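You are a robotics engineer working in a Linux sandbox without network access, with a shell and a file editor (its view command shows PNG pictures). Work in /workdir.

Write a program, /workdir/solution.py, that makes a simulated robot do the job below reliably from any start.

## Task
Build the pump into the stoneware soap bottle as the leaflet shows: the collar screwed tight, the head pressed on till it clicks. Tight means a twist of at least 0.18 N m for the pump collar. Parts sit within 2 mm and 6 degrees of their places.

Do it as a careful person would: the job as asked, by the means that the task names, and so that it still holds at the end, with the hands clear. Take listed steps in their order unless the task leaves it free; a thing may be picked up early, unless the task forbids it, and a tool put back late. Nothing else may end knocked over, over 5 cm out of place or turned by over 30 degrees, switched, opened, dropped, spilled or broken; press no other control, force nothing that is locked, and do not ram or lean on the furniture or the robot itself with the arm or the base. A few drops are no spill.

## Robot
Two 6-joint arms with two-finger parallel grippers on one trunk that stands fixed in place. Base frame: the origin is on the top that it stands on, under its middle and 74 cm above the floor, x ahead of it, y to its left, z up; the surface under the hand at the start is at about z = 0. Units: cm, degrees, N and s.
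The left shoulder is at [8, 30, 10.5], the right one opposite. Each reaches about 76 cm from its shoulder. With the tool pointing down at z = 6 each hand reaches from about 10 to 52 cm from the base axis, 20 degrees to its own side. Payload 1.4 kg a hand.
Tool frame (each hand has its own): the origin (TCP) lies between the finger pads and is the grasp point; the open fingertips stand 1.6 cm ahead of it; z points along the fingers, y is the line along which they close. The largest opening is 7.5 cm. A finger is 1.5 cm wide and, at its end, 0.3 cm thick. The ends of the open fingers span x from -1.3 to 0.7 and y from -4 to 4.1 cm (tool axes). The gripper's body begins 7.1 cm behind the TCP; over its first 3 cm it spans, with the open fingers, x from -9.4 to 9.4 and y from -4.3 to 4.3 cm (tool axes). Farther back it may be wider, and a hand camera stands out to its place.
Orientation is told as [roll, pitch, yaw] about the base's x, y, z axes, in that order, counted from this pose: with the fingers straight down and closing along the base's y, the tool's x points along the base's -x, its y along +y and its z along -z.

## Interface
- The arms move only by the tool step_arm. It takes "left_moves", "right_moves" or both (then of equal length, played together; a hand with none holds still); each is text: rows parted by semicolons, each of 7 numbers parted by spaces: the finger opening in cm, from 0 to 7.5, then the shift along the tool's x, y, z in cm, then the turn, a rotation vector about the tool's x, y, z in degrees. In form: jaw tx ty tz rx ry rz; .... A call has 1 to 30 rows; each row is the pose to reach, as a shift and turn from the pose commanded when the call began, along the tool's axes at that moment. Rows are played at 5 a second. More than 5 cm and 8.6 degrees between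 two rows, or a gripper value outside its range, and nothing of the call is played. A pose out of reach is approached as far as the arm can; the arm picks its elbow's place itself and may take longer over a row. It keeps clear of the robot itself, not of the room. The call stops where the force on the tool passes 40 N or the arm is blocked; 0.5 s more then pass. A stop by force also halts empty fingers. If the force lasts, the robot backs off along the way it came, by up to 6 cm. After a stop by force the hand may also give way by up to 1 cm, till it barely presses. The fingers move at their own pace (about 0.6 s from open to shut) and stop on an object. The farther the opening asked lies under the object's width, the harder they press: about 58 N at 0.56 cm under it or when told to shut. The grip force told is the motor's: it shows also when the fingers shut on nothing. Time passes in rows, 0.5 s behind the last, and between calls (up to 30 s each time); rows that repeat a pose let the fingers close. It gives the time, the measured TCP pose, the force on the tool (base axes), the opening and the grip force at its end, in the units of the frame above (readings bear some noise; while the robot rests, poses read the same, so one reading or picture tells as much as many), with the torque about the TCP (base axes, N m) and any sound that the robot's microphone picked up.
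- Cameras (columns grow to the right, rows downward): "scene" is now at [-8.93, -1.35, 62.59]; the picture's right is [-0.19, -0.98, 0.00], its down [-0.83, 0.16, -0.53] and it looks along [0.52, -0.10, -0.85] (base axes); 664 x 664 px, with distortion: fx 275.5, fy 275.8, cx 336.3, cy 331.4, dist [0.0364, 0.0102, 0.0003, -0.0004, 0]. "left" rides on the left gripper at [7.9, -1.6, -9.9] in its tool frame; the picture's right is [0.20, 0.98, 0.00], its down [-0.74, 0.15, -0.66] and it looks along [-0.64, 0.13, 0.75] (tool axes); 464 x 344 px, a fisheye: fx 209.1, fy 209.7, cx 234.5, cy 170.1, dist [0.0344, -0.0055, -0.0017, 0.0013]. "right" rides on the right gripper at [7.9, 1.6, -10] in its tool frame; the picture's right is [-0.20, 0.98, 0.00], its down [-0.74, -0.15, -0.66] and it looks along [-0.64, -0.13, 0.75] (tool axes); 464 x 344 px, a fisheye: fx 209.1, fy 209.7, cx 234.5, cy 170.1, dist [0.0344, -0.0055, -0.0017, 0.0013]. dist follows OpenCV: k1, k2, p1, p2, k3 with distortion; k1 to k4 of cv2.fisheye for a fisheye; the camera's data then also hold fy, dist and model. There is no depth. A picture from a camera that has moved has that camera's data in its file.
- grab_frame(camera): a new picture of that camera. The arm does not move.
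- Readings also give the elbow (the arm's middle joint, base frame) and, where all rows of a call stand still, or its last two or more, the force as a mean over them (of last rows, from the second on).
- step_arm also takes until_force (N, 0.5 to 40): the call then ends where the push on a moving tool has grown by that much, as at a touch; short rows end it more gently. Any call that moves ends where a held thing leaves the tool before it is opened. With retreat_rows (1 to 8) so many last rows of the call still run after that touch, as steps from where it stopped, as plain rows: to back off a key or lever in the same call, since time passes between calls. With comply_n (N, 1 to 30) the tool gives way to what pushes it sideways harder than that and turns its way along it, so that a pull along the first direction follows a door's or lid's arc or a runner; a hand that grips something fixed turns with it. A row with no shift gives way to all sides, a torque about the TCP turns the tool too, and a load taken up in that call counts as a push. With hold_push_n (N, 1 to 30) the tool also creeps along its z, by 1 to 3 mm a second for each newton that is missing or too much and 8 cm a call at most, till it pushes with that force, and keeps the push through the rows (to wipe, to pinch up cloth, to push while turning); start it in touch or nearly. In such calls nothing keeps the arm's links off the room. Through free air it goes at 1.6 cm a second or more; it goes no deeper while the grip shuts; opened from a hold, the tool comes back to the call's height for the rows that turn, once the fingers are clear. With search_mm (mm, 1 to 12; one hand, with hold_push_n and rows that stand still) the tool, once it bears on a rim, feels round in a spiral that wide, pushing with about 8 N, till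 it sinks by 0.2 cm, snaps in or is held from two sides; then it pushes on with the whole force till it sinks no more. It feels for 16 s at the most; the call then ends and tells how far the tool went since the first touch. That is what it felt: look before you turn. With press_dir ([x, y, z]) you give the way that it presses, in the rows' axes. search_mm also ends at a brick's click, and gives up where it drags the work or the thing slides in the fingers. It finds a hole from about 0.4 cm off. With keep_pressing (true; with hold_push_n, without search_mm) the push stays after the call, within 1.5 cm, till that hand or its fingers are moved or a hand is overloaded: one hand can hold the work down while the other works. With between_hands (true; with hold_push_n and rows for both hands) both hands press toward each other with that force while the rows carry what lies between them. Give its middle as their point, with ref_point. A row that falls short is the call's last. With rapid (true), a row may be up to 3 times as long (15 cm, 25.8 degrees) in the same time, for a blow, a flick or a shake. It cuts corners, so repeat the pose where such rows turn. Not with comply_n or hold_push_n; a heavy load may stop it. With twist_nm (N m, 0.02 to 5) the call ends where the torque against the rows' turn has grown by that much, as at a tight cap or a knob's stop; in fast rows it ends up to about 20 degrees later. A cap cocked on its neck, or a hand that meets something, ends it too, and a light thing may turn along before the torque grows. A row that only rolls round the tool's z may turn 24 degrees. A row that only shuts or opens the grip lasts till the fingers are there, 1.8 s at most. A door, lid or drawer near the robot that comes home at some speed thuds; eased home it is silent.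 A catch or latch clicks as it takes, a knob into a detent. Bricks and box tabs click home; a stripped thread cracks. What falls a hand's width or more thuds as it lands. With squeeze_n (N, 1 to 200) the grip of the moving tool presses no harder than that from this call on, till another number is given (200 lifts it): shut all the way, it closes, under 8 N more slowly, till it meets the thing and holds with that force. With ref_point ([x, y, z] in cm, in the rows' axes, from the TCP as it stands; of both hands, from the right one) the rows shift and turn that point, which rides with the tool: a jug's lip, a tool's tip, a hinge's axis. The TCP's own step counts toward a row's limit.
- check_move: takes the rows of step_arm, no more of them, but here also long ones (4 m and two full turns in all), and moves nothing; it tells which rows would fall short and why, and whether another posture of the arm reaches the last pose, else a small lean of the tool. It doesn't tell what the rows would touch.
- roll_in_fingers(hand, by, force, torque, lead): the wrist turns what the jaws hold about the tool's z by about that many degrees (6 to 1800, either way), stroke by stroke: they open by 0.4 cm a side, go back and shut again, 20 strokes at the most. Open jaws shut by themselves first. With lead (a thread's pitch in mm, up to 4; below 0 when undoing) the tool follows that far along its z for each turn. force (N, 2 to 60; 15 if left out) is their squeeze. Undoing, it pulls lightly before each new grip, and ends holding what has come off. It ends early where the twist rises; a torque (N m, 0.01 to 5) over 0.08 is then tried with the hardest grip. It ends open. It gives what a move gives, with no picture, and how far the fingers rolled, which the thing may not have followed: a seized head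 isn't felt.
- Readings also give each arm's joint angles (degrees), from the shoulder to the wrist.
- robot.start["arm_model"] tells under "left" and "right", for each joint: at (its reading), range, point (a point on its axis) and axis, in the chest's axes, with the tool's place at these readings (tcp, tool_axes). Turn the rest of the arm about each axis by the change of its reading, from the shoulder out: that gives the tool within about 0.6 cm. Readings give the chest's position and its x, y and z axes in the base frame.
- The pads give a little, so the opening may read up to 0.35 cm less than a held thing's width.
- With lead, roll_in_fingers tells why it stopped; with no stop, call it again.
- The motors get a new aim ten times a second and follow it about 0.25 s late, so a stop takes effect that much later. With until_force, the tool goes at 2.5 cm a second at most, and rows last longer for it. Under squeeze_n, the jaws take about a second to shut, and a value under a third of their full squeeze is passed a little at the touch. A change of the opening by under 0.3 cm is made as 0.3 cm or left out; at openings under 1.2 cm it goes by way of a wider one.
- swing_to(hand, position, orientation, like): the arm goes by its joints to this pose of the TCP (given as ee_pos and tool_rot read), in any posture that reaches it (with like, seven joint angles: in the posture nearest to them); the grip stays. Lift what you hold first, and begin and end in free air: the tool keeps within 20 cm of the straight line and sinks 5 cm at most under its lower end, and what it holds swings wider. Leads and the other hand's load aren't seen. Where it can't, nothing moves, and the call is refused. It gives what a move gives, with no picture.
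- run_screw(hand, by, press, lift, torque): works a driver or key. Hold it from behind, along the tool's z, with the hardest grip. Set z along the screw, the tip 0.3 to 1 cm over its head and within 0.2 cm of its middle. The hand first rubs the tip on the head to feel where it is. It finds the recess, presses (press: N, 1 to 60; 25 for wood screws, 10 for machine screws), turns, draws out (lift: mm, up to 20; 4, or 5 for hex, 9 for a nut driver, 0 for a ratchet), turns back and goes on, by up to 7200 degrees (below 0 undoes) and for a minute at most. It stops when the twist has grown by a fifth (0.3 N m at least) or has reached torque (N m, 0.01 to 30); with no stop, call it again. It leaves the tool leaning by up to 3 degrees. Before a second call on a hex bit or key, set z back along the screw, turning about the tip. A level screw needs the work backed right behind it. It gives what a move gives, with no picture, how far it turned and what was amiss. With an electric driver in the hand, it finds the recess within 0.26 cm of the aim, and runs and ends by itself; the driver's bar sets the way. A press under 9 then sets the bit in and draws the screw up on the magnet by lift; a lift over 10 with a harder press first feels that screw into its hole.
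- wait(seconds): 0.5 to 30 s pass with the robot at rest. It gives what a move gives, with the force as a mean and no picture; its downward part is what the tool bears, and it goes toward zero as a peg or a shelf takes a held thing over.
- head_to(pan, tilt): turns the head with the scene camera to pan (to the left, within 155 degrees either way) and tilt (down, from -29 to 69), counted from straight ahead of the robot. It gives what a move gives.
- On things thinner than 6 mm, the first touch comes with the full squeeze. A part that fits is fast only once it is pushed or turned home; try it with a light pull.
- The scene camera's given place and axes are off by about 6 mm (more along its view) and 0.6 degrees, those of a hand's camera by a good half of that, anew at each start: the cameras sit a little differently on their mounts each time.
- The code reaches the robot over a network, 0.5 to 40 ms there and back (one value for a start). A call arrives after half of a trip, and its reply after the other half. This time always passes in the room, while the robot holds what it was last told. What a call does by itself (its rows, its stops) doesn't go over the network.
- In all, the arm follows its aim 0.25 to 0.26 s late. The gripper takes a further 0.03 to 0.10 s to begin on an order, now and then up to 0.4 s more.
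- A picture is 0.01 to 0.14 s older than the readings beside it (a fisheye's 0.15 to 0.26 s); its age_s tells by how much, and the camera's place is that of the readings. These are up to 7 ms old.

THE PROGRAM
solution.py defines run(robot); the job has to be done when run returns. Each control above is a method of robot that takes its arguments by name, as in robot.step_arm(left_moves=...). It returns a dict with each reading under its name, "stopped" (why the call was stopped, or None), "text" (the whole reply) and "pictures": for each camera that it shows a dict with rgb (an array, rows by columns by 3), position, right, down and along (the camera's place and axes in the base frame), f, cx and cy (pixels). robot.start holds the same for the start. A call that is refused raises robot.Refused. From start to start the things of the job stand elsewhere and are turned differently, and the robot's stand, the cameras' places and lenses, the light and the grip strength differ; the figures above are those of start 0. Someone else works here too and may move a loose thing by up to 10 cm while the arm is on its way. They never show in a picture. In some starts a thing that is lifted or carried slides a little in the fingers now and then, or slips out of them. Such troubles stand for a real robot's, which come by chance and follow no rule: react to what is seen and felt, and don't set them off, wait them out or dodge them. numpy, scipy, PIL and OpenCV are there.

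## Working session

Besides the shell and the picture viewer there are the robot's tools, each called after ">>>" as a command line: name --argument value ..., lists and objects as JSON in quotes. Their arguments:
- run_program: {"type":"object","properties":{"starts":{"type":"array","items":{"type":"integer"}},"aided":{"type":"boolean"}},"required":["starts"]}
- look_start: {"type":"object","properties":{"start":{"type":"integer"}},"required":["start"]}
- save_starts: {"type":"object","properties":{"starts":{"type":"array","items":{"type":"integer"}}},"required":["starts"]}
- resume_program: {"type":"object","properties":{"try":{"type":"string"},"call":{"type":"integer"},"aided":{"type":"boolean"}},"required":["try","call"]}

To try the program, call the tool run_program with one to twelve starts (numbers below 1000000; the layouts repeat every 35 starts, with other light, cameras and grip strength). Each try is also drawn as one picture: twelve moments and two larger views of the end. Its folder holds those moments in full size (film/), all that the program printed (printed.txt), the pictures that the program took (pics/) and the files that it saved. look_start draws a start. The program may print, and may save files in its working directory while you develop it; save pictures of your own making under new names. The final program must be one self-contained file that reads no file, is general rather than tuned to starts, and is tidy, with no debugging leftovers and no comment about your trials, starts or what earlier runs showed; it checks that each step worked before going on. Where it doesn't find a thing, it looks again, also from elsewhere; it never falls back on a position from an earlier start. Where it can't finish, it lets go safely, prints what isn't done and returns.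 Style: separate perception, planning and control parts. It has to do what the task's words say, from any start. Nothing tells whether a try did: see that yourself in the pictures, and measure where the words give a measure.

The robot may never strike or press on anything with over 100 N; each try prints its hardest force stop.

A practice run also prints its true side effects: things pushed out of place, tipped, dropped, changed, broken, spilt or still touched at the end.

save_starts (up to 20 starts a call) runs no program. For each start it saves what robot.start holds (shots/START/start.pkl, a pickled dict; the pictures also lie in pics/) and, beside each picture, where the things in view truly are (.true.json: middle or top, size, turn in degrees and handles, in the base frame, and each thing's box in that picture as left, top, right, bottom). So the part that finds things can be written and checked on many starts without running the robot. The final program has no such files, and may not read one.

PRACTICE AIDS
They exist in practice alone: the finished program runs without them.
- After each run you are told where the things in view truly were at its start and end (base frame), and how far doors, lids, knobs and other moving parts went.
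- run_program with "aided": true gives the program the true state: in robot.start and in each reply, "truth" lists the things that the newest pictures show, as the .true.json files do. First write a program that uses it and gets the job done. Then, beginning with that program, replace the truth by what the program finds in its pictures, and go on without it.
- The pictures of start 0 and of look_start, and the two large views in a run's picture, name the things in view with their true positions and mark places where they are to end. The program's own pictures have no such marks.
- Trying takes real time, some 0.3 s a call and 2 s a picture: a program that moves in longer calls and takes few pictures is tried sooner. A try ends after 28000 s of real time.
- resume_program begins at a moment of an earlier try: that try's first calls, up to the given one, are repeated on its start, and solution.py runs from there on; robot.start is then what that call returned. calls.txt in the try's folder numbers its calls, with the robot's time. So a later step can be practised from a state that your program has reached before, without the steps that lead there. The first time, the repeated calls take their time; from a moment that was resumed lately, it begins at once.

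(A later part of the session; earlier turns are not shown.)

```bash
cd /workdir; sed -n 330,580p src/60_work.py
```

```text
        _, spin = self.grasps.fitting(arm.hand, step, inverse(arm.held.seat))
        high = step.gates[0][0]
        self.post(arm, self.mouth(step), 2 * step.kind.radius,
                  [self.goal(arm, step, z, spin) for z in (high + 2, step.release, (high + step.release) / 2)],
                  25 * (step.kind is HEAD))
        if self.watcher and not self.eyes.measure_bottle(self.eyes.look(self.watcher.hand)):
            raise BottleLost("the bottle is not where it was")
        self.travel(arm, self.posture(arm, self.goal(arm, step, high + 1.5, spin)))
        self.sight_over_bottle(arm, True)
        if step.kind is not BALL and angle_between(arm.held.axis, UP) > 15:
            raise Trouble(f"the {step.name} has tipped in the fingers")
        for height in (high, step.release + 0.7):
            self.posture(arm, self.goal(arm, step, height), 1)
        for gate in step.gates:
            if not arm.line(self.goal(arm, step, gate[0] + 0.1)):
                raise Trouble(f"the {step.name} can't be brought over the bottle")
            self.line_up(arm, step, gate)
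        if step.rim:
            self.enter(arm, step)

    def on_stem(self, thing):
        """Whether this is the head and has begun to go on. It must not be lifted then, or the bottle would come along."""
        step = STEPS[-1]
        return (thing.kind is HEAD and self.off_centre(thing, step) < 0.35
                and self.height(thing) < step.rim[0] - 0.2 and angle_between(thing.axis, UP) < 12)

    def press_home(self, arm, step):
        """Presses harder and harder till the part clicks."""
        arm.fingers(0, 45)
        for _ in range(12):
            if {"snap", "click"} & set(self.link.sounds) or self.height(arm.held) < step.seat - 0.4:
                break
            if not arm.press(PUSH * 3.5):
                break
            note("pressed", arm.force, self.height(arm.held))
        arm.relax()
        arm.relax()

    def let_go(self, arm):
        arm.release()
        arm.fingers(arm.pinch.width + 1, 200, 4)
        arm.line(shifted(arm.tool, UP * 3.5))

    def put_in(self, step, arm):
        """Puts a part in and lets go of it; arm holds it already, or is None. Gives the arm that did it."""
        if self.on_stem(self.things[step.name]):
            arm, _ = self.grip(step)
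        else:
            arm = self.ready(arm or self.take(step), step)
            self.bring(arm, step)
        if step.kind is HEAD:
            self.press_home(arm, step)
        elif self.height(arm.held) > step.release + 0.25:
            arm.dip(self.height(arm.held) - step.release)
        self.let_go(arm)
        return arm

    def views_of_mouth(self, arm, step):
        """Sets of pictures of a part's seat: as the hands stand, then from other places close by."""
        yield self.pictures(arm)
        self.watcher, earlier = None, []
        for _ in range(2):
            for viewer in (self.other(arm), arm):
                earlier.append(self.look_at(viewer, self.mouth(step) + 1.5 * CIRCLE, (11, 16), (15, 50),
                                            self.things.values(), list(filter(None, earlier))))
            yield list(filter(None, earlier[-2:]))

    def find_at_mouth(self, part, step, pictures, across):
        """Measures a part in its seat, or else stuck askew at the mouth; tells whether it was found."""
        for sink in (0.2, 0.8):
            if self.eyes.measure_built(part, pictures, sink, 0.25 if step.kind is BARREL else 3, across):
                return True
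            part.seat = part.home
        entering = shifted(part.pose, UP * (step.rim[0] - step.seat - 0.3 if step.rim else 0.3))
        at = None if step.kind is BARREL else self.finder.askew(part, entering, self.mouth(step), pictures)
        if at is not None:
            part.pose = at
            part.home = part.seat
        return at is not None

    def look_at_seat(self, arm, step):
        part, across = self.things[step.name], 0.15 if step.kind is GASKET else 0.05
        if not any(self.find_at_mouth(part, step, pictures, across) for pictures in self.views_of_mouth(arm, step)):
            raise Lost(f"the {step.name} is not to be seen in its place")
        off, rise = np.linalg.norm(part.seat[:2, 3]), part.seat[2, 3] - step.seat
        note("seat", step, off, rise, angle_between(part.seat[:3, 2], UP))
        if off > 0.3 + across or rise > 0.2 or angle_between(part.seat[:3, 2], UP) > 6:
            raise Trouble(f"the {step.name} does not sit in its place")

    def look_inside(self, arm, step):
        if "thud" in self.link.sounds:
            self.link.sounds.clear()
            raise Lost(f"the {step.name} was heard to fall")
        for viewer in (arm, self.other(arm), arm):
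            picture = self.look_at(viewer, self.mouth(step)[None], (8.5, 14), (85, 90), [self.things["barrel"]])
            if picture:
                self.eyes.measure(self.eyes.assembly(), [picture])
                lodged = self.finder.lodged_spring(picture) if step.kind is SPRING else None
                if lodged is not None:
                    self.things[step.name].pose = lodged
                    raise Trouble("the spring has lodged in the barrel's mouth")
                if self.finder.is_inside(step.kind, picture):
                    return
            self.park(viewer)
        raise Lost(f"the {step.name} is not to be seen in the barrel")


class Screwer(Fitter):
    """Screws the collar down."""

    LEFT_OVER = 70  # degrees of thread that are left for the hand that tightens
    BEARING = 14  # N on the collar that keep the bottle from turning along
    TWIST = 0.42  # N m, well over what counts as tight, since the readings are rough

    def swivel(self, arm, start, angle, **options):
        """Turns the tool on about the bottle's axis till it is at this angle from start, anticlockwise
        from above. With the collar in its fingers it follows the thread."""
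        foot, turn = self.things["bottle"].position, difference(arm.tool, start)[5]
        lead = UP * THREAD_PITCH / 360 * (arm.jaw == 0)
        return arm.follow([self.posture(arm, shifted(turned(start, rot_z(each), foot), lead * each))
                           for each in np.linspace(turn, angle, int(abs(angle - turn) / 6.5) + 2)[1:]], 3, **options)

    def collar_grip(self, step, plan, turn=0.0):
        return pose(self.things[step.name].position) @ step.pinch.hold(plan.spin - turn, plan.lean)

    def thread_left(self, arm, step):
        """By how many degrees the collar has still to turn, going by its height."""
        collar, pictures = self.things[step.name], self.pictures(arm)
        if not self.eyes.measure_built(collar, pictures, 0.15, 1):
            self.eyes.measure_bottle(pictures[0])
            raise Trouble("the collar is not to be seen on the bottle")
        note("stroke", step, arm, self.height(collar))
        return (self.height(collar) - COLLAR_TIGHT) / THREAD_PITCH * 360

    def grip_collar(self, arm, step, plan):
        tool = self.collar_grip(step, plan)
        if np.abs(difference(tool, arm.tool)).max() > 0.6:
            arm.line(tool)
        arm.settle(tool, PAD, np.diag(1 / np.array([0.1, 0.1, 0.2, 1.5, 1.5, 5])), 5)
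        self.shut_on(arm, step.name, step.pinch, 40)
        return arm.tool

    def swing_back(self, arm, step, plan):
        turn = wrap(heading(self.collar_grip(step, plan)[:3, 1]) - heading(arm.tool[:3, 1]))
        self.swivel(arm, arm.tool, turn)

    def run_down(self, step):
        """Turns the collar nearly home in long strokes, bearing down on it to keep the bottle still."""
        plan = self.grasps.spinning(step)
        if plan is None:
            return
        arm, opening = self.arms[plan.hand], step.pinch.width + 1.2
        self.post(arm, self.things[step.name].position + UP, 2,
                  [shifted(self.collar_grip(step, plan, share * plan.angle), UP * rise)
                   for share, rise in ((0, 4), (0, 0), (0.25, 0), (0.75, 0), (1, 0), (1, 4), (0.5, 0))], self.BEARING)
        arm.fingers(opening, 200)
        self.travel(arm, self.posture(arm, shifted(self.collar_grip(step, plan), UP * 3.5)))
        lefts = [self.thread_left(arm, step)]
        while lefts[-1] > self.LEFT_OVER + 25 and (len(lefts) < 6 or lefts[-6] - lefts[-1] > 1.5 * plan.angle):
            start, angle = self.grip_collar(arm, step, plan), min(plan.angle, lefts[-1] - self.LEFT_OVER)
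            arm.press(PUSH * self.BEARING)
            self.swivel(arm, start, -angle, wrench=PUSH * self.BEARING)
            arm.relax()
            arm.fingers(opening)
            self.swing_back(arm, step, plan)
            lefts.append(self.thread_left(arm, step))
        arm.line(shifted(arm.tool, UP * 3.5))

    def twist(self, arm):
        """The torque on a hand about the bottle's axis."""
        lever = (arm.position - self.things["bottle"].position) / 100
        return arm.moment[2] + np.cross(lever, arm.force)[2]

    def steady(self, holder, tool):
        """Takes hold of the bottle's body."""
        bottle = self.things["bottle"]
        offset = tool[:3, 3] - bottle.position
        holder.fingers(7.5, 200)
        self.travel(holder, self.posture(holder, backed(tool, 5)))
        for distance in (2.5, 0):
            self.eyes.measure(self.eyes.assembly(), self.pictures(holder))
            tool = pose(bottle.position + offset, tool[:3, :3])
            holder.line(backed(tool, distance))
        holder.settle(tool, PAD, self.GRIP_GAUGE / 1.5)
        self.shut_on(holder, "bottle", BODY_PINCH)
        self.room.steadied = holder

    def unsteady(self):
        holder, self.room.steadied = self.room.steadied, None
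        holder.relax()
        holder.fingers(7.5, 200, 4)
        holder.line(backed(holder.tool, 5))

    def twist_stroke(self, arm, holder, start, longest):
        """Turns the collar step by step, both arms braced for the torque; tells whether it got tight."""
        braced = turn = firm = twist = 0
        for _ in range(2 * longest):
            if turn >= longest:
                break
            turn = -difference(arm.tool, start)[5] + (3 if twist < 0.12 else 1)
            if not self.swivel(arm, start, -turn, wrench=np.eye(6)[5] * -braced, hold=2):
                break
            twist = self.twist(arm)
            note("tighten", turn, twist, self.twist(holder), arm, holder, start)
            firm += min(twist, -self.twist(holder)) > 0.7 * self.TWIST
            if twist >= self.TWIST or firm > 7:
                return True
            if twist > max(0.12, braced):
                holder.press(np.eye(6)[5] * (twist - braced), 1)
                braced = twist
        return False

    def tighten(self, step):
        """Turns the collar tight with one hand while the other holds the bottle."""
        plan, hold = self.grasps.tightening(step) or (None, None)
        if plan is None:
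            raise Trouble("the hands can't get at the bottle and the collar together")
        arm, opening = self.arms[plan.hand], step.pinch.width + 1.2
        holder, self.watcher = self.other(arm), None
        note("tightening", plan, hold)
        self.park(holder)
        arm.fingers(opening, 200)
        self.travel(arm, self.posture(arm, backed(self.collar_grip(step, plan), 4)))
        self.watcher = arm
        self.steady(holder, hold)
        self.watcher = holder
        left, tight = self.thread_left(arm, step), False
        for _ in range(int((max(left, 0) + 200) / plan.angle) + 1):
            tight = self.twist_stroke(arm, holder, self.grip_collar(arm, step, plan), plan.angle)
            for _ in range(2):
                arm.relax()
                holder.relax()
            arm.fingers(opening)
            if tight:
                break
            self.swing_back(arm, step, plan)
            self.thread_left(arm, step)
        arm.line(backed(arm.tool, 4))
        self.unsteady()
        if not tight:
            raise Trouble("the collar does not get tight")
        return arm

    def screw(self, step):
        self.run_down(step)
        arm = self.tighten(step)
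        if self.thread_left(arm, step) > 200:
            raise Trouble("the collar has stuck before it is home")
```

```bash
cd /workdir; cat src/44_grasps.py src/42_survey.py
```

```text
# ======================================================================================
# PLANNING 2: the steps of the leaflet, and how to take hold of each part for them
# ======================================================================================

PAD = np.array([0.05, 0, 1.0])  # the middle of a fingertip
PAD_CORNERS = np.array([[0.65, 0, 1.6], [-0.55, 0, 1.6]])


def backed(tool, distance):
    return tool @ pose([0, 0, -distance])


class Pinch:
    """A grip across a part at some height on it. The fingers come from its top (or from its
    bottom) and reach past that height by `overhang`. On rubber they shut no further than `jaw`."""

    def __init__(self, height, width, overhang, squeeze, from_below=False, jaw=0.0):
        self.point, self.width, self.overhang, self.squeeze, self.jaw = UP * height, width, overhang, squeeze, jaw
        self.frame = pose(self.point, rot_x(180 * from_below))

    def hold(self, spin, lean):
        """The tool's pose in the part's frame."""
        axes = tool_axes(spin, lean)
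        down = -axes[2]
        pad = PAD + UP * max(0, 0.6 - 0.36 * self.width)
        pad = pad + down * (((PAD_CORNERS - pad) @ down).max() - self.overhang)
        return self.frame @ pose(-axes @ pad, axes)


class Step:
    """A part's way into the bottle. Heights are those of its origin over the bottle's foot.

    pinches: the grips for putting it in, the best first; spare: a grip that leaves room for those.
    guide: the thing that it is lined up with. gates: where it is lined up on the way down, as
    (height, point of the part to centre, tolerance). rim: where it meets a tight opening, if any."""

    def __init__(self, kind, pinches, spare, guide, gates, rim, release, seat):
        self.kind, self.name, self.pinches, self.pinch, self.spare = kind, kind.name, pinches, pinches[0], spare
        self.guide, self.gates, self.rim, self.release, self.seat = guide, gates, rim, release, seat


HOVER = 0.5  # a part is lined up this far over a tight opening
STEPS = [
    Step(GASKET, [Pinch(0.14, 2.92, overhang, 3, jaw=2.62) for overhang in (0.38, 0.07)],
         Pinch(0.14, 2.92, 0.38, 3, True, 2.62), "bottle", [(11.7, 0, 0.3), (10.76, 0, 0.08)], None, 10.76, 10.43),
    Step(BARREL, [Pinch(9.85, 2.9, 0.55, 15)], Pinch(7.2, 2.14, 0.8, 15, True), "bottle",
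         [(12.3, 0, 0.4), (5.5, 5.5, 0.15), (3.8, 6.6, 0.15)], None, 2.2, 1.0),
    Step(BALL, [Pinch(0, 1.2, 0.4, 6)], Pinch(0, 1.2, 0.3, 6, True), "barrel",
         [(13.5, 0, 0.4), (12.5, 0, 0.2)], None, 12.5, 7.6),
    Step(SPRING, [Pinch(1.7, 1.45, 0.55, 4)], Pinch(0.45, 1.45, 0.5, 4, True), "barrel",
         [(13.2, 0, 0.35)], (11.79, 0, 0.07), 11.0, 8.3),
    Step(PISTON, [Pinch(3.0, 0.98, 0.8, 10)], Pinch(0.45, 1.49, 0.5, 10, True), "barrel",
         [(13.2, 0, 0.35)], (11.79, 0, 0.06), 10.75, 10.45),
    Step(COLLAR, [Pinch(1.6, 3.76, 0.85, 20)], Pinch(0.6, 3.76, 0.6, 20, True), "piston",
         [(15.3, 0, 0.35), (13.0, 2.3, 0.3)], (11.75, 2.3, 0.06), 10.7, 10.14),
    Step(HEAD, [Pinch(1.6, 2.56, 0.6, 20)], Pinch(0.42, 1.7, 0.45, 20, True), "piston",
         [(15.4, 0, 0.3)], (14.0, 0, 0.06), 13.0, 13.0)]
COLLAR_TIGHT, THREAD_PITCH = 9.22, 0.3
BODY_PINCH = Pinch(6, 5.8, 0.6, 28)

Way = namedtuple("Way", "cost hand pinch hold opening rise")
Handover = namedtuple("Handover", "cost pinch hold place")
Strokes = namedtuple("Strokes", "cost hand lean spin angle")


class Grasps:
    """Chooses hand, direction and lean of a grip so that both ends of a carry are within reach."""

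    SPINS, LEANS = np.arange(0, 360, 15), np.arange(-120, 121, 7.5)

    def __init__(self, planner):
        self.planner, self.room, self.arms = planner, planner.room, planner.arms

    def strain(self, hand, tools, gap, skip=(), need=0.35):
        """How awkward the worst of these poses is; infinite if one can't be taken."""
        postures = [self.planner.joints(hand, tool, 3) for tool in tools]
        if any(q is None for q in postures):
            return np.inf
        worst = 0
        for q in postures:
            room = self.planner.clearance(hand, q, gap, skip, others=(), loaded=False)
            if room < need:
                return np.inf
            worst = max(worst, max(0, 12 - self.planner.margin(hand, q)) / 6 + max(0, -42 - q[2]) / 8
                        + 4 * max(0, need + 0.35 - room) + self.planner.crowding(hand, q))
        return worst

    @staticmethod
    def fits(hand, kind, pinch, hold):
        """Whether the fingers can shut on a part without meeting it anywhere else."""
        part = Thing(kind, inverse(hold))
        return apply(part.pose, pinch.point)[2] < 1.55 and all((part.distance(spheres[:, :3]) - spheres[:, 3]).min() > least for spheres, least in
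                   ((gripper_spheres(hand, pinch.width), -0.06), (gripper_spheres(hand, pinch.width + 1.2), 0.25)))

    def taking(self, hand, thing, pinch, hold, cost, need):
        """The way to take a part with this hold, or None. For lack of room a grip from the part's side
        may be a shallower one, and a grip from its end may be off the middle of the pads."""
        endwise = abs(hold[2, 2])
        shifts = [(0, 0, 0)] + [(0, 0, -0.22)] * int(endwise < 0.5) + [(0.38, 0, 0), (-0.38, 0, 0)] * int(endwise > 0.85 and need < 0.1)
        ways = (self._taking(hand, thing, pinch, hold @ pose(shift), cost + any(shift), need) for shift in shifts)
        return next(filter(None, ways), None)

    def _taking(self, hand, thing, pinch, hold, cost, need):
        tool = thing.pose @ hold
        if tool[2, 2] > -0.4 or self.planner.joints(hand, tool, 3) is None or not self.fits(hand, thing.kind, pinch, hold):
            return None
        top = apply(thing.pose, thing.kind.shell)[:, 2].max()
        rise = max(2.2, top - apply(tool, PAD_CORNERS)[:, 2].min() + 1.2)
        cost += abs(tool[2, 1]) * 4 + angle_between(tool[:3, 2], -UP) / 90
        for spare, narrow in ((1.3, 0), (0.8, 1.0)):
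            opening = pinch.width + spare
            spheres = gripper_spheres(hand, opening)
            if (thing.distance(apply(shifted(tool, UP * 0.25 * rise), spheres[:, :3])) - spheres[:, 3]).min() < 0.1:
                continue
            strain = self.strain(hand, [shifted(tool, UP * rise * share) for share in (0, 0.4, 1)], opening, [thing], need)
            for hover in rise + np.arange(0, 5, 1.5) if strain < np.inf else ():
                if self.strain(hand, [shifted(tool, UP * hover)], opening, need=0.5) < np.inf:
                    return Way(cost + strain + narrow, hand, pinch, hold, opening, hover)
        return None

    def fitting(self, hand, step, hold):
        """The least strain of bringing a part held thus into the bottle, and the part's turn for it."""
        foot = self.room.things["bottle"].position
        heights = step.release + 0.7, step.gates[0][0] + 1.5
        return min((self.strain(hand, [pose(foot + UP * z, rot_z(spin)) @ hold for z in heights],
                                step.pinch.width + 1, [self.room.things[step.name]]), spin)
                   for spin in self.SPINS - heading(-hold[:3, 1]) + 90)

    def _fittings(self, hand, step, pinch):
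        return {lean: self.fitting(hand, step, pinch.hold(0, lean))[0] if abs(lean) <= 90 else np.inf
                for lean in self.LEANS}

    def way(self, step, thing):
        """The best way to take a loose part, with less room to spare if it has to be; or None.
        Either end of a lying spring may count as its top."""
        lies = [thing.pose]
        if thing.kind is SPRING and abs(thing.axis[2]) < 0.5:
            lies.append(thing.pose @ pose(2 * SPRING.middle, rot_x(180)))
        for need in (0.35, 0.08, -0.15):
            options = []
            for lie in lies:
                thing.pose = lie
                options.append((self._way(step, thing, need), lie))
            way, thing.pose = min(options, key=lambda option: option[0].cost if option[0] else np.inf)
            if way:
                return way
        return None

    def _way(self, step, thing, need):
        """Straight into the bottle if it can be, else by a handover."""
        best = None
        for pinch in step.pinches:
            for hand in SIDE:
                for (lean, strain), spin in itertools.product(self._fittings(hand, step, pinch).items(), self.SPINS):
                    way = strain < np.inf and self.taking(hand, thing, pinch, pinch.hold(spin, lean), strain, need)
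                    if way and (best is None or way.cost < best.cost):
                        best = way
            if best and best.cost < 5.5:
                return best
        spares = [self.taking(hand, thing, pinch, pinch.hold(spin, lean), 3 if pinch is step.spare else 6, need)
                  for hand, pinch, lean, spin in itertools.product(SIDE, (step.spare, *step.pinches), self.LEANS, self.SPINS)]
        for way in sorted(filter(None, spares), key=lambda way: way.cost)[:12]:
            if best and best.cost < way.cost:
                break
            plan = self.handover(step, way.hand, way.pinch, way.hold)
            if plan and (best is None or way.cost + plan.cost < best.cost):
                best = way._replace(cost=way.cost + plan.cost)
                if plan.cost < 2.5:
                    break
        return best

    def handover(self, step, giver, grip, hold):
        """How the other hand can take a part over in the air, with the other of its two pinches; or None."""
        taker, pinch = OTHER[giver], step.pinch if grip is step.spare else step.spare
        fittings = dict.fromkeys(self.LEANS, 0) if pinch is step.spare else self._fittings(taker, step, pinch)

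        def gripper(hand, tool, gap):
            spheres = gripper_spheres(hand, gap)
            return np.column_stack([apply(tool, spheres[:, :3]), 1.25 * spheres[:, 3]])

        giving, options = np.vstack([gripper(giver, hold, grip.width + gap) for gap in (0, 0.8)]), []
        for lean, spin in itertools.product(self.LEANS, self.SPINS):
            new = pinch.hold(spin, lean)
            if fittings[lean] < np.inf and self.fits(taker, step.kind, pinch, new):
                apart = min(spheres_apart(giving, gripper(taker, new, pinch.width + gap)) for gap in (0, 1.2))
                if apart > 0.15:
                    options.append((fittings[lean] + 6 * max(0, 0.55 - apart), new))
        options, best, random = sorted(options, key=lambda option: option[0])[:40], None, self.planner.random
        held = [self.room.things[step.name]]
        for _ in range(2500 if options else 0):
            axes = tool_axes(random.uniform(0, 360), random.uniform(0, 100)) @ rot_z(random.uniform(0, 360))
            tool = pose(random.uniform([20, -14, 10], [40, 14, 24]), axes)
            if self.planner.joints(giver, tool, 8) is None:
                continue
            place, giving = tool @ inverse(hold), None
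            for cost, new in (options[i] for i in random.permutation(len(options))[:12]):
                cost += tool[2, 3] / 25
                if best and cost > best.cost or self.planner.joints(taker, place @ new, 8) is None:
                    continue
                giving = self.strain(giver, [tool, backed(tool, 4)], grip.width, held, 3) if giving is None else giving
                cost += giving + self.strain(taker, [place @ new, backed(place @ new, 4)], pinch.width + 1, held, 3)
                if cost < (best.cost if best else np.inf) and self._arms_apart({giver: tool, taker: place @ new}):
                    best = Handover(cost, pinch, new, place)
            if best and best.cost < options[0][0] + 0.9:
                break
        return best

    def _arms_apart(self, tools):
        a, b = (self.arms[hand].figure(self.planner.joints(hand, tool)) for hand, tool in tools.items())
        return min(spheres_apart(a.links, b.spheres), spheres_apart(b.links, a.spheres)) > 2.5

    def setting_down(self, hand, thing):
        """The tool's pose that has a held part on a free spot of the board, upright if it can stand."""
        random, best = self.planner.random, (np.inf, None)
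        for attempt in range(600):
            lie = rot_y(90) @ rot_z(random.uniform(0, 360)) if thing.kind is BARREL or attempt > 300 else np.eye(3)
            at = pose(apply(self.room.board.pose, random.uniform(-1, 1, 3) * [9, 15, 0]), rot_z(random.uniform(0, 360)) @ lie)
            tool = at @ inverse(thing.seat)
            points = np.vstack([apply(at, thing.kind.shell), apply(tool, PAD_CORNERS)])
            lift = UP * (BOARD_TOP + 0.1 - points[:, 2].min())
            if min(other.distance(points + lift).min() for other in self.room.obstacles([thing])) > 3:
                cost = self.strain(hand, [shifted(tool, lift + UP * z) for z in (0, 4)], self.arms[hand].gap + 1, [thing], 0.3)
                best = min(best, (cost, shifted(tool, lift)), key=lambda option: option[0])
            if best[0] < 1.5 + attempt / 60:
                break
        return best[1]

    def _collar_grips(self, hand, step, lean):
        """For each direction from which a hand can grip the collar: the strain and the joint angles."""
        collar, table = self.room.things[step.name], {}
        for spin in self.SPINS:
            tool = pose(collar.position) @ step.pinch.hold(spin, lean)
            low = shifted(tool, UP * (COLLAR_TIGHT - apply(inverse(self.room.things["bottle"].pose), collar.position)[2]))
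            strain = self.strain(hand, [low, backed(tool, 4)], step.pinch.width + 1.3, need=0.3)
            if strain < np.inf:
                table[spin] = strain, self.planner.joints(hand, tool, -5)
        return table

    def _strokes(self, hand, step, lean, longest):
        table = self._collar_grips(hand, step, lean)
        for spin, (worst, here) in table.items():
            for angle in range(15, longest + 1, 15):
                strain, there = table.get((spin - angle) % 360, (np.inf, here + 99))
                if np.abs(there - here).max() > 40:
                    break
                worst, here = max(worst, strain), there
                yield Strokes(worst + 2 * longest / angle, hand, lean, spin, angle)

    def spinning(self, step):
        """The best way to run the collar down from above, in long strokes; or None."""
        plans = [plan for hand in SIDE for lean in self.LEANS[abs(self.LEANS) < 50]
                 for plan in self._strokes(hand, step, lean, 120)]
        return min(plans, key=lambda plan: plan.cost + abs(plan.lean) / 15, default=None)

    def tightening(self, step):
        """Short strokes for one hand, and the pose in which the other holds the bottle against them; or None."""
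        foot, collar = self.room.things["bottle"].position, self.room.things[step.name].position
        best = np.inf, None
        for hand, holder in OTHER.items():
            holds = []
            for height, lean, spin in itertools.product((5.5, 7.0), np.arange(-85, 86, 10), self.SPINS):
                axes = tool_axes(spin, lean)
                tool = pose(foot + UP * height - axes @ PAD, axes)
                strain = self.strain(holder, [tool, backed(tool, 5)], 7.5, need=0.45)
                if strain < np.inf:
                    spheres = self.arms[holder].figure(self.planner.joints(holder, tool), 7.0).spheres
                    holds.append((strain, tool, spheres[spheres[:, 3] > 0.3]))
            holds.sort(key=lambda hold: hold[0])
            plans = [plan for lean in np.arange(-80, 81, 10) for plan in self._strokes(hand, step, lean, 30)]
            for plan in sorted(plans):
                if not holds or plan.cost + holds[0][0] > best[0]:
                    break
                tools = [pose(collar) @ step.pinch.hold(plan.spin - turn, plan.lean) for turn in (0, plan.angle)]
                swept = np.vstack([self.arms[hand].figure(self.planner.joints(hand, tool, -5), 5).spheres
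                                   for tool in (*tools, *[backed(tool, 4) for tool in tools])])
                for strain, tool, spheres in holds:
                    if plan.cost + strain > best[0]:
                        break
                    apart = spheres_apart(swept, spheres)
                    cost = plan.cost + strain + 2 * max(0, 2.2 - apart)
                    if apart > 1.2 and cost < best[0]:
                        best = cost, (plan, tool)
        return best[1]


def survey_postures(planner, hand, count):
    """Postures from which a hand's camera shows its side of the table from several directions."""
    room, arm = planner.room, planner.arms[hand]
    grid = np.stack(np.meshgrid(np.arange(-22, 18, 3.0), SIDE[hand] * np.arange(-8, 29, 3.0), [1.5]), -1)
    spots = apply(room.board.pose, grid.reshape(-1, 3))
    options = []
    for _ in range(10):
        for spot in planner.random.permutation(spots)[:14]:
            for q, eye in planner.lookouts(hand, spot, (19, 28), (45, 85), need=3.5, count=1, tries=25):
                figure = arm.figure(q, 1.0)
                if figure.tool[2, 3] < 9:
                    continue
                rays = (spots - eye) @ (figure.tool @ arm.calibration.mount)[:3, :3]
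                seen = (np.abs(unit(rays)[:, 1]) < 0.66) & (unit(rays)[:, 2] > 0.55) & ~figure.hides(eye, spots)
                for thing in room.obstacles():
                    seen &= ~thing.hides(eye, spots + UP)
                options.append((q, seen * np.minimum(1, (eye[2] * 24 / (rays ** 2).sum(1))), unit(eye - spots)))
        if len(options) > 70:
            break
    chosen, covered = [], np.zeros(len(spots))

    def gain(option):
        novelty = np.min([np.ones(len(spots))] + [np.maximum(np.linalg.norm(option[2] - old[2], axis=1) / 0.5,
                                                             old[1] == 0) for old in chosen], axis=0)
        return option[1] * novelty

    while options and len(chosen) < count:
        best = options.pop(int(np.argmax([gain(option) @ np.exp(-covered) for option in options])))
        covered += gain(best)
        chosen.append(best)
    order = [arm.angles]
    while chosen:
        order.append(chosen.pop(int(np.argmin([np.abs(option[0] - order[-1]).max() for option in chosen])))[0])
    return order[1:]
```

```bash
cd /workdir; cat src/40_planning.py src/50_control.py
```

```text
# ======================================================================================
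# PLANNING 1: what is in the way, routes round it, and places to look from
# ======================================================================================


class Room:
    """All that is known to stand on the table."""

    FLOOR_ALLOWANCE = 0.3  # the fingers may come this much nearer to what things rest on

    def __init__(self, board):
        self.board = board
        self.fixtures = [Thing(kind, board.pose @ pose([*at, BOARD_TOP]), spread(0, 0)) for kind, at in FIXTURES]
        self.things = {}
        self.built, self.steadied = ["bottle"], None
        self.leaflet = board.pose @ pose([17.5, 0, 0], rot_y(20))

    def expect_on_peg(self, kind):
        self.things[kind.name] = Thing(kind, pose(apply(self.board.pose, PEG_SEATS[kind])))

    def obstacles(self, skip=()):
        return [thing for thing in (*self.fixtures, *self.things.values()) if thing not in skip]

    def floor(self, points):
        """Height of the board or the table under these points."""
        return BOARD_TOP * (np.abs(apply(inverse(self.board.pose), points)[..., :2]) < BOARD_HALF).all(-1)

    def clearance(self, spheres, skip=()):
        centres, radii = spheres[:, :3], spheres[:, 3]
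        gaps = np.minimum(centres[:, 2], self.board.distance(centres)) + self.FLOOR_ALLOWANCE
        gaps = np.minimum(gaps, -apply(inverse(self.leaflet), centres)[:, 0])
        gaps = np.minimum(gaps, np.hypot(centres[:, 0], centres[:, 1]) - 5.5)
        gaps = np.minimum(gaps, np.maximum(47 - np.abs(centres[:, 1]), centres[:, 2] - 28))
        foot = np.hypot(centres[:, 0] - 6, np.abs(centres[:, 1]) - 30)
        gaps = np.minimum(gaps, np.maximum(foot - 7.5, centres[:, 2] - 15))
        least = (gaps - radii).min()
        for thing in self.obstacles(skip):
            middle = apply(thing.pose, thing.kind.middle)
            near = np.linalg.norm(centres - middle, axis=1) - radii - thing.kind.radius < min(least, 4)
            if near.any():
                least = min(least, (thing.distance(centres[near]) - radii[near]).min())
        return min(least, 4)


def spheres_apart(a, b):
    return (cdist(a[:, :3], b[:, :3]) - a[:, 3:] - b[:, 3]).min()


class Planner:
    """Finds postures and routes. Joint angles here are true ones, not readings."""

    def __init__(self, room, arms):
        self.room, self.arms = room, arms
        self.random = np.random.default_rng(0)

    def margin(self, hand, q):
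        """Degrees to the nearest end of a joint's range."""
        return -99.0 if q is None else joint_margin(q - self.arms[hand].calibration.values[12:18])

    def joints(self, hand, tool, margin=2.0):
        q = backward(hand, inverse(self.arms[hand].base) @ tool)
        return q if self.margin(hand, q) >= margin else None

    def clearance(self, hand, q, gap=None, skip=(), others=None, loaded=True):
        """The least distance of an arm from anything; others are figures in place of the other arm."""
        arm = self.arms[hand]
        figure = arm.figure(q, gap, loaded)
        least = min(self.room.clearance(figure.spheres, (arm.held, *skip)),
                    spheres_apart(figure.spheres[:-len(figure.links)], figure.upper_arm[:-1]))
        for other in [self.arms[OTHER[hand]].standing] if others is None else others:
            if least > 0:
                least = min(least, spheres_apart(figure.spheres, np.vstack([other.spheres, other.upper_arm])) - 0.8)
        return least

    def crowding(self, hand, q):
        """A cost for coming near anything with more than the fingertips."""
        arm = self.arms[hand]
        spheres = Figure(hand, arm.base, q, 3).spheres
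        return max(0, 1.8 - self.room.clearance(spheres[spheres[:, 3] > 0.7], [arm.held]))

    def route(self, hand, goal, need=2.0):
        """Joint angles to pass on the way to goal, or None. Near its ends a route may be as tight as they are."""
        start = self.arms[hand].angles

        def lowest(q):
            spheres = self.arms[hand].figure(q).spheres
            return (spheres[:, 2] - spheres[:, 3]).min()

        ends = np.array([start, goal])
        tight = np.array([min(self.clearance(hand, end), need) - 0.25 for end in ends])
        low = np.array([lowest(end) - 0.5 for end in ends])

        def roomy(q):
            away = sweep(q - ends)
            return (lowest(q) >= min(3.2 * need, *(low + 0.12 * away))
                    and self.clearance(hand, q) >= min(need, *(tight + 0.06 * away)))

        def open_way(a, b):
            shares = np.linspace(0, 1, int(sweep(b - a) / 2.0) + 3)[1:-1]
            return all(roomy(a + share * (b - a)) for share in self.random.permutation(shares))

        if open_way(start, goal):
            return [goal]
        trees = [[start]], [[goal]]
        for attempt in range(400):
            share = np.clip(self.random.uniform(-0.3, 1.3), 0, 1)
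            scatter = self.random.uniform(0.2, 1) * min(28, 7 + attempt / 5)
            via = start + (goal - start) * share + scatter * (self.random.normal(size=6) - [0, 0.8, 0.8, 0, 0, 0])
            if self.margin(hand, via) < 3 or via[2] < STRETCHED or not roomy(via):
                continue
            ways = []
            for tree in trees:
                near = [tree[0], *sorted(tree[1:], key=lambda way: np.abs(way[-1] - via).sum())[:2]]
                way = next((way + [via] for way in near if open_way(way[-1], via)), None)
                if way:
                    tree.append(way)
                    ways.append(way)
            if len(ways) == 2:
                return ways[0][1:] + ways[1][-2::-1]
        return None

    def _posture_looking(self, hand, eye, target):
        """A random posture with the camera at eye and the target in the free part of its picture."""
        mount = self.arms[hand].calibration.mount
        ray = mount[:3, :3] @ rot_y(self.random.uniform(-28, 28)) @ rot_x(self.random.uniform(8, 28)) @ UP
        sight = unit(target - eye)
        turn = rot(sight * self.random.uniform(-180, 180)) @ rot_between(ray, sight)
        return self.joints(hand, pose(eye - turn @ mount[:3, 3], turn), 4)

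    def lookouts(self, hand, target, distances, elevations, need=1.5, count=25, tries=1500, avoid=None):
        """Up to count postures, each with its camera's place, that look at a target. They keep
        clear of the other arm: as it stands, or else in all the figures given."""
        found = []
        for _ in range(tries):
            way = rot_z(self.random.uniform(-180, 180)) @ rot_y(-self.random.uniform(*elevations))
            eye = target + way[:, 0] * self.random.uniform(*distances)
            q = self._posture_looking(hand, eye, target)
            if q is not None and q[2] > STRETCHED and self.clearance(hand, q, others=avoid) >= need:
                found.append((q, eye))
                if len(found) == count:
                    break
        return found

    def view(self, hand, q, points, screens=()):
        """Which points the camera of a hand in this posture would show."""
        figure = self.arms[hand].figure(q)
        camera = figure.tool @ self.arms[hand].calibration.mount
        rays = unit(apply(inverse(camera), points))
        seen = (np.abs(rays[:, 1]) < 0.66) & (rays[:, 2] > 0.55)
        for screen in (figure, *screens):
            seen &= ~screen.hides(camera[:3, 3], points)
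        return seen

    def post(self, hand, mouth, tall, figures, berth):
        """A posture from which a hand watches, from the side, how the other one (in these figures)
        brings a part that tall to the mouth; or None. If it can, it keeps berth away from that one."""
        worker = self.arms[OTHER[hand]]
        ring = mouth + np.array([rot_z(turn)[:, 0] * 0.9 + UP * z for turn in range(0, 360, 45)
                                 for z in (-0.5, 0, 0.6, 0.6 * tall)])
        own = unit(((figures[-1].tool @ worker.calibration.mount)[:3, 3] - mouth) * [1, 1, 0])

        def worth(spot):
            q, eye = spot
            sight, spheres = unit(eye - mouth), self.arms[hand].figure(q).spheres
            apart = min(spheres_apart(spheres, figure.spheres) for figure in figures)
            return ((0.2 + abs(np.cross(own, sight)[2])) * (1 - sight[2] ** 2) / max(11, np.linalg.norm(eye - mouth))
                    * self.view(hand, q, ring, figures[-1:]).mean() ** 3 * min(1, apart / berth) ** 4
                    / (1 + sweep(q - self.arms[hand].angles) / 400))

        spots = self.lookouts(hand, mouth + UP * tall / 4, (9 + tall / 2, 15 + tall / 2), (10, 45), 2.2, 30, 2500, figures)
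        spots += self.lookouts(hand, mouth + UP * tall / 4, (15, 26), (10, 60), 2.2, 31 - len(spots), 1500, figures)
        return max(spots, key=worth)[0] if spots else None

    def rest(self, hand):
        return self.joints(hand, pose([27, 31 * SIDE[hand], 19], tool_axes(-12 * SIDE[hand], 22)), -10)


# ======================================================================================
# CONTROL: moving soft arms with sticky joints to where they are wanted
# ======================================================================================


PUSH = np.array([0, 0, -1.0, 0, 0, 0])  # a wrench of one newton downwards


class Trouble(Exception):
    """A step did not work."""


class Slipped(Trouble):
    """A held part has left an arm's fingers."""

    def __init__(self, message, arm):
        super().__init__(message)
        self.arm = arm


class Missed(Trouble):
    """The fingers have not got hold of a thing."""


class BottleLost(Trouble):
    """The bottle is not where it was thought to be."""


class Lost(Trouble):
    """A part is not where it was thought to be, as some pictures show."""

    def __init__(self, message, pictures=()):
        super().__init__(message)
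        self.pictures = list(pictures)


def excess(error):
    """How far a weighed error of the tool goes beyond its tolerances (1 is just within): across, upright, turned."""
    return np.array([np.linalg.norm(error[:2]), abs(error[2]), np.linalg.norm(error[3:])])


class Arm(Body):
    """One arm. It keeps count of the pose commanded, since the robot's rows are relative to it."""

    FRICTION = np.array([0.35, 0.3, 0.4, 0.6, 0.65, 0.62])  # degrees by which an unloaded joint trails
    LOAD_FRICTION = 0.14  # the share of a joint's torque that is lost as well
    JERK = np.array([0.11, 0.14, 0.16, 0.14, 0.15, 0.17])  # scatter of a small step, degrees

    def __init__(self, link, hand, start):
        self.link, self.hand = link, hand
        self.calibration = Calibration(hand, self._joints_in(start))
        self.drag = np.zeros((2, 6))  # learnt: how much more each joint trails, forwards and backwards
        self.command, self.jaw = None, 7.5
        self.held, self.pinch, self.truing = None, None, np.eye(4)
        self.read(start)

    def _joints_in(self, reply):
        """The joint angles of a reply, refined by the TCP's place, which is told more finely."""
        side = SIDE[self.hand]
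        q = (np.delete(reply[self.hand + "_joint angles"], 2) - [0, 0, 90, 0, 90, 0]) * [-side, 1, 1, 1, side, -side]
        points, axes, tool = chain(self.hand, q)
        rates = twists_about(axes, points, tool[:3, 3])[:3]
        miss = reply[self.hand + "_ee_pos"] - tool[:3, 3]
        return q + rates.T @ np.linalg.solve(rates @ rates.T + 0.05 * np.eye(3), miss)

    def read(self, reply):
        """Takes in a reply's readings. A stop of either arm makes the measured pose the commanded one."""
        self.reading = self._joints_in(reply)
        self.gap = reply[self.hand + "_finger_gap"]
        self.force = np.array(reply[self.hand + "_contact_force"])
        self.moment = np.array(reply[self.hand + "_moment"])
        if self.command is None or reply.get("stopped"):
            self.command, self.counted = self.reading, False
        self.update()

    def update(self):
        self.lag = self.command - self.reading
        self.base = self.truing @ self.calibration.base
        self.angles = self.reading + self.calibration.errors(self.reading, self.lag)
        self.standing = self.figure(self.angles)
        self.tool = self.seat = self.standing.tool

    def true_to(self, tool=None):
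        """Takes the tool to be where a picture has just shown it; with None, forgets that."""
        self.truing = np.eye(4) if tool is None else tool @ inverse(self.tool) @ self.truing
        self.update()

    def figure(self, q, gap=None, loaded=True):
        load = None
        if loaded and self.held is not None:
            shell = apply(self.held.seat, self.held.kind.shell)
            load = np.pad(shell, ((0, 0), (0, 1)), constant_values=0.1)
        return Figure(self.hand, self.base, q, self.gap if gap is None else gap, load)

    def recount(self):
        """In free air: gives the arm an absolute command, so that the count is right again."""
        reading, tool = self.reading, forward(self.hand, self.reading)
        turn = Rotation.from_matrix(tool[:3, :3] @ TOOL_DOWN).as_euler("xyz", degrees=True)
        reply = self.link.call("swing_to", hand=self.hand, position=tool[:3, 3].tolist(), orientation=turn.tolist())
        if reply and not reply["stopped"]:
            self.command, self.counted = reading, True
            self.update()

    def play(self, commands, **options):
        """Plays joint commands as rows; tells whether all of them were played."""
        rows = []
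        for command in commands:
            last = rows[-1] if rows else self.command
            step = difference(forward(self.hand, command), forward(self.hand, last))
            count = int(max(np.linalg.norm(step[:3]) / 3.6, np.linalg.norm(step[3:]) / 7.2)) + 1
            rows += list(np.linspace(last, command, count + 1)[1:])
        for first in range(0, len(rows), 30):
            back = inverse(forward(self.hand, self.command))
            steps = [back @ forward(self.hand, row) for row in rows[first:first + 30]]
            text = ";".join(" ".join(f"{v:.4f}" for v in (self.jaw, *t[:3, 3], *rotvec(t))) for t in steps)
            before, lag, self.command = self.command, self.lag, rows[first:first + 30][-1]
            reply = self.link.call("step_arm", **{self.hand + "_moves": text}, **options)
            if reply is None:
                self.command = before
                self.update()
                return False
            fell_short = "out of reach" in reply["text"] and not reply["stopped"]
            if fell_short:
                self.command, self.counted = self.reading + lag, False
                self.update()
            for arm in self.link.arms.values():
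                arm.check_grip(reply["stopped"] or "")
            if fell_short or reply["stopped"]:
                return False
        return True

    def check_grip(self, stop):
        if self.held and (self.gap < self.pinch.width - 0.7 or "left the tool" in stop):
            raise Slipped(f"the {self.release().kind.name} slipped out of the fingers", self)

    def hold(self, thing, pinch):
        thing.ride(self)
        self.held, self.pinch = thing, pinch

    def release(self):
        thing, self.held = self.held, None
        thing.ride(None)
        return thing

    def trail(self, angles, way):
        """By how many degrees the joints trail their command when they turn these ways (+1, 0, -1)."""
        load = np.abs(weight_torques(self.hand, angles)) * self.LOAD_FRICTION / STIFFNESS
        return way * (self.FRICTION + load + np.where(way > 0, *self.drag))

    def _learn(self, way, start):
        """After a free move: joints that followed show their friction, those that stuck a lower bound of it."""
        excess = way * (self.lag - self.trail(self.angles, way))
        followed = way * (self.reading - start) > 0.12
        change = np.where(followed, 0.25 * np.clip(excess, -0.4, 0.4), 0.3 * np.clip(excess, 0, 0.4))
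        self.drag = np.clip(self.drag + change * np.array([way > 0, way < 0]), -0.3, 0.7)

    def _command_for(self, angles, lag):
        reading = angles - self.calibration.errors(angles - self.calibration.values[12:18], lag)
        return np.clip(reading + lag, JOINT_LOW, JOINT_HIGH)

    def effort(self, angles, wrench):
        """How far the commands must lead for the tool to exert this force (N) and torque (N m)."""
        points, axes, tool = chain(self.hand, angles)
        return twists_about(axes, points, tool[:3, 3]).T @ (wrench / np.repeat([100 * RAD, 1], 3)) / STIFFNESS

    def follow(self, path, pace=2.5, hold=1, wrench=None, **options):
        """Moves through joint angles, pace cm a row, each joint led by as much as it trails."""
        commands, last, lag, start = [], self.angles, self.lag, self.reading
        for angles in path:
            count = int(sweep(angles - last) / 1.75 / pace) + 1
            for point in np.linspace(last, angles, count + 1)[1:]:
                low, high = self.trail(point, -np.ones(6)), self.trail(point, np.ones(6))
                lag = np.clip(lag + 8 * (angles - last) / count, low, high)
                commands.append(self._command_for(point, lag + (0 if wrench is None else self.effort(point, wrench))))
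            last = angles
        done = self.play(commands + commands[-1:] * hold, **options)
        if done and wrench is None:
            self._learn((np.abs(self.reading - start) > 2) * (1 * (lag == high) - (lag == low)), start)
        return done

    def press(self, wrench, rows=3):
        """Builds up a force on what the tool touches, without moving."""
        lead = self.effort(self.angles, wrench)
        return self.play([self.command + lead * min(1, (k + 1) / rows) for k in range(rows + 1)])

    def relax(self):
        """Takes the force off."""
        return self.play([self.command - self.lag * share for share in (0.35, 0.7, 1, 1)])

    def line(self, target, pace=0.8, **options):
        """Moves the tool along a straight line."""
        start, back = self.tool, inverse(self.base)
        way = difference(target, start)
        count = int(max(np.linalg.norm(way[:3]) / 0.5, np.linalg.norm(way[3:]) / 4) / max(1, pace / 0.5)) + 1
        path = [backward(self.hand, back @ moved(start, way * k / count)) for k in range(1, count + 1)]
        return all(q is not None for q in path) and self.follow(path, pace=max(pace, 1.5), **options)

    def rates(self, point):
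        """How a point of the tool moves, and the tool turns, for one degree of each joint."""
        points, axes, _ = chain(self.hand, self.angles)
        return twists_about(axes @ self.base[:3, :3].T, apply(self.base, points), point)

    def shift(self, step, run_up=0.0, free=True):
        """Turns some joints by step and lets the others rest. A stuck joint can't make a very
        small step, so it may first go back by run_up."""
        way, start = np.sign(step), self.reading
        lag = np.where(way == 0, np.clip(self.lag, -0.3 * self.FRICTION, 0.3 * self.FRICTION), self.trail(self.angles, way))
        goal = self._command_for(self.angles + step, lag)
        short = np.abs(step) < run_up
        back = goal - short * (step + way * run_up + self.trail(self.angles, way) - self.trail(self.angles, -way))
        done = self.play([back, back, goal, goal, goal][2 * np.array_equal(back, goal):])
        if done and free:
            self._learn(way * ~short, start)
        return done

    def dip(self, depth):
        """Lowers the tool by the shoulder alone: its arc is nearly upright, and adds no scatter sideways."""
        return self.shift(np.eye(6)[1] * depth / -self.rates(self.position)[2, 1], free=depth < 0)

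    def nudge(self, twist, point, gauge):
        """One small step that moves a point of the tool by twist. Every joint that breaks loose
        adds scatter, so it uses the set of joints that is expected to leave the least error."""
        rates, wanted = gauge @ self.rates(point), gauge @ twist
        scatter = self.JERK ** 2 * (rates ** 2).sum(0) + 0.02
        best = np.inf, None
        for choice in range(1, 64):
            used = choice >> np.arange(6) & 1
            part = rates * used
            step = np.linalg.solve(part.T @ part + 0.05 * np.eye(6), part.T @ wanted)
            cost = ((part @ step - wanted) ** 2).sum() + scatter @ used + 0.05 * step @ step
            if cost < best[0]:
                best = cost, step
        return self.shift(best[1], run_up=0.3)

    def gauge(self, across, upright, turn):
        """Weighs an error of the tool against these tolerances; across is taken across the shoulder's arc."""
        arc = self.rates(self.position)[:3, 1]
        return block_diag(np.vstack([np.c_[np.eye(2), -arc[:2] / arc[2]] / across, UP / upright]), np.eye(3) / turn)

    def miss(self, target, point):
        """The twist that takes a point (in the tool's frame) to where target has it."""
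        return np.r_[apply(target, point) - apply(self.tool, point), difference(target, self.tool)[3:]]

    def settle(self, target, point, gauge, tries=8):
        """Nudges the tool till it is at target as gauge counts."""
        for _ in range(tries):
            twist = self.miss(target, point)
            errors = excess(gauge @ twist)
            turn_first = np.repeat([1, 4 if errors[2] > 1 else 1], 3)[:, None]
            if errors.max() < 1 or not self.nudge(twist, apply(self.tool, point), gauge * turn_first):
                break

    def fingers(self, opening, squeeze=None, rows=2):
        self.jaw = float(np.clip(opening, 0, 7.5))
        return self.play([self.command] * rows, **({} if squeeze is None else {"squeeze_n": squeeze}))


class Link:
    """The connection to the robot; it passes each reply's readings on to the arms."""

    def __init__(self, robot):
        self.robot = robot
        self.arms = {hand: Arm(self, hand, robot.start) for hand in SIDE}
        self.sounds = []
        self.crowdings = 0  # how often the robot has held an arm back from the other one

    def call(self, name, **arguments):
        """The reply, or None if the robot refused."""
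        try:
            reply = getattr(self.robot, name)(**arguments)
        except self.robot.Refused:
            return None
        if "left_ee_pos" in reply:
            self.sounds += [sound for sound in ("snap", "click", "thud") if sound in reply["text"]]
            self.crowdings += "meet the other arm" in reply["text"]
            for arm in self.arms.values():
                arm.read(reply)
        return reply
```

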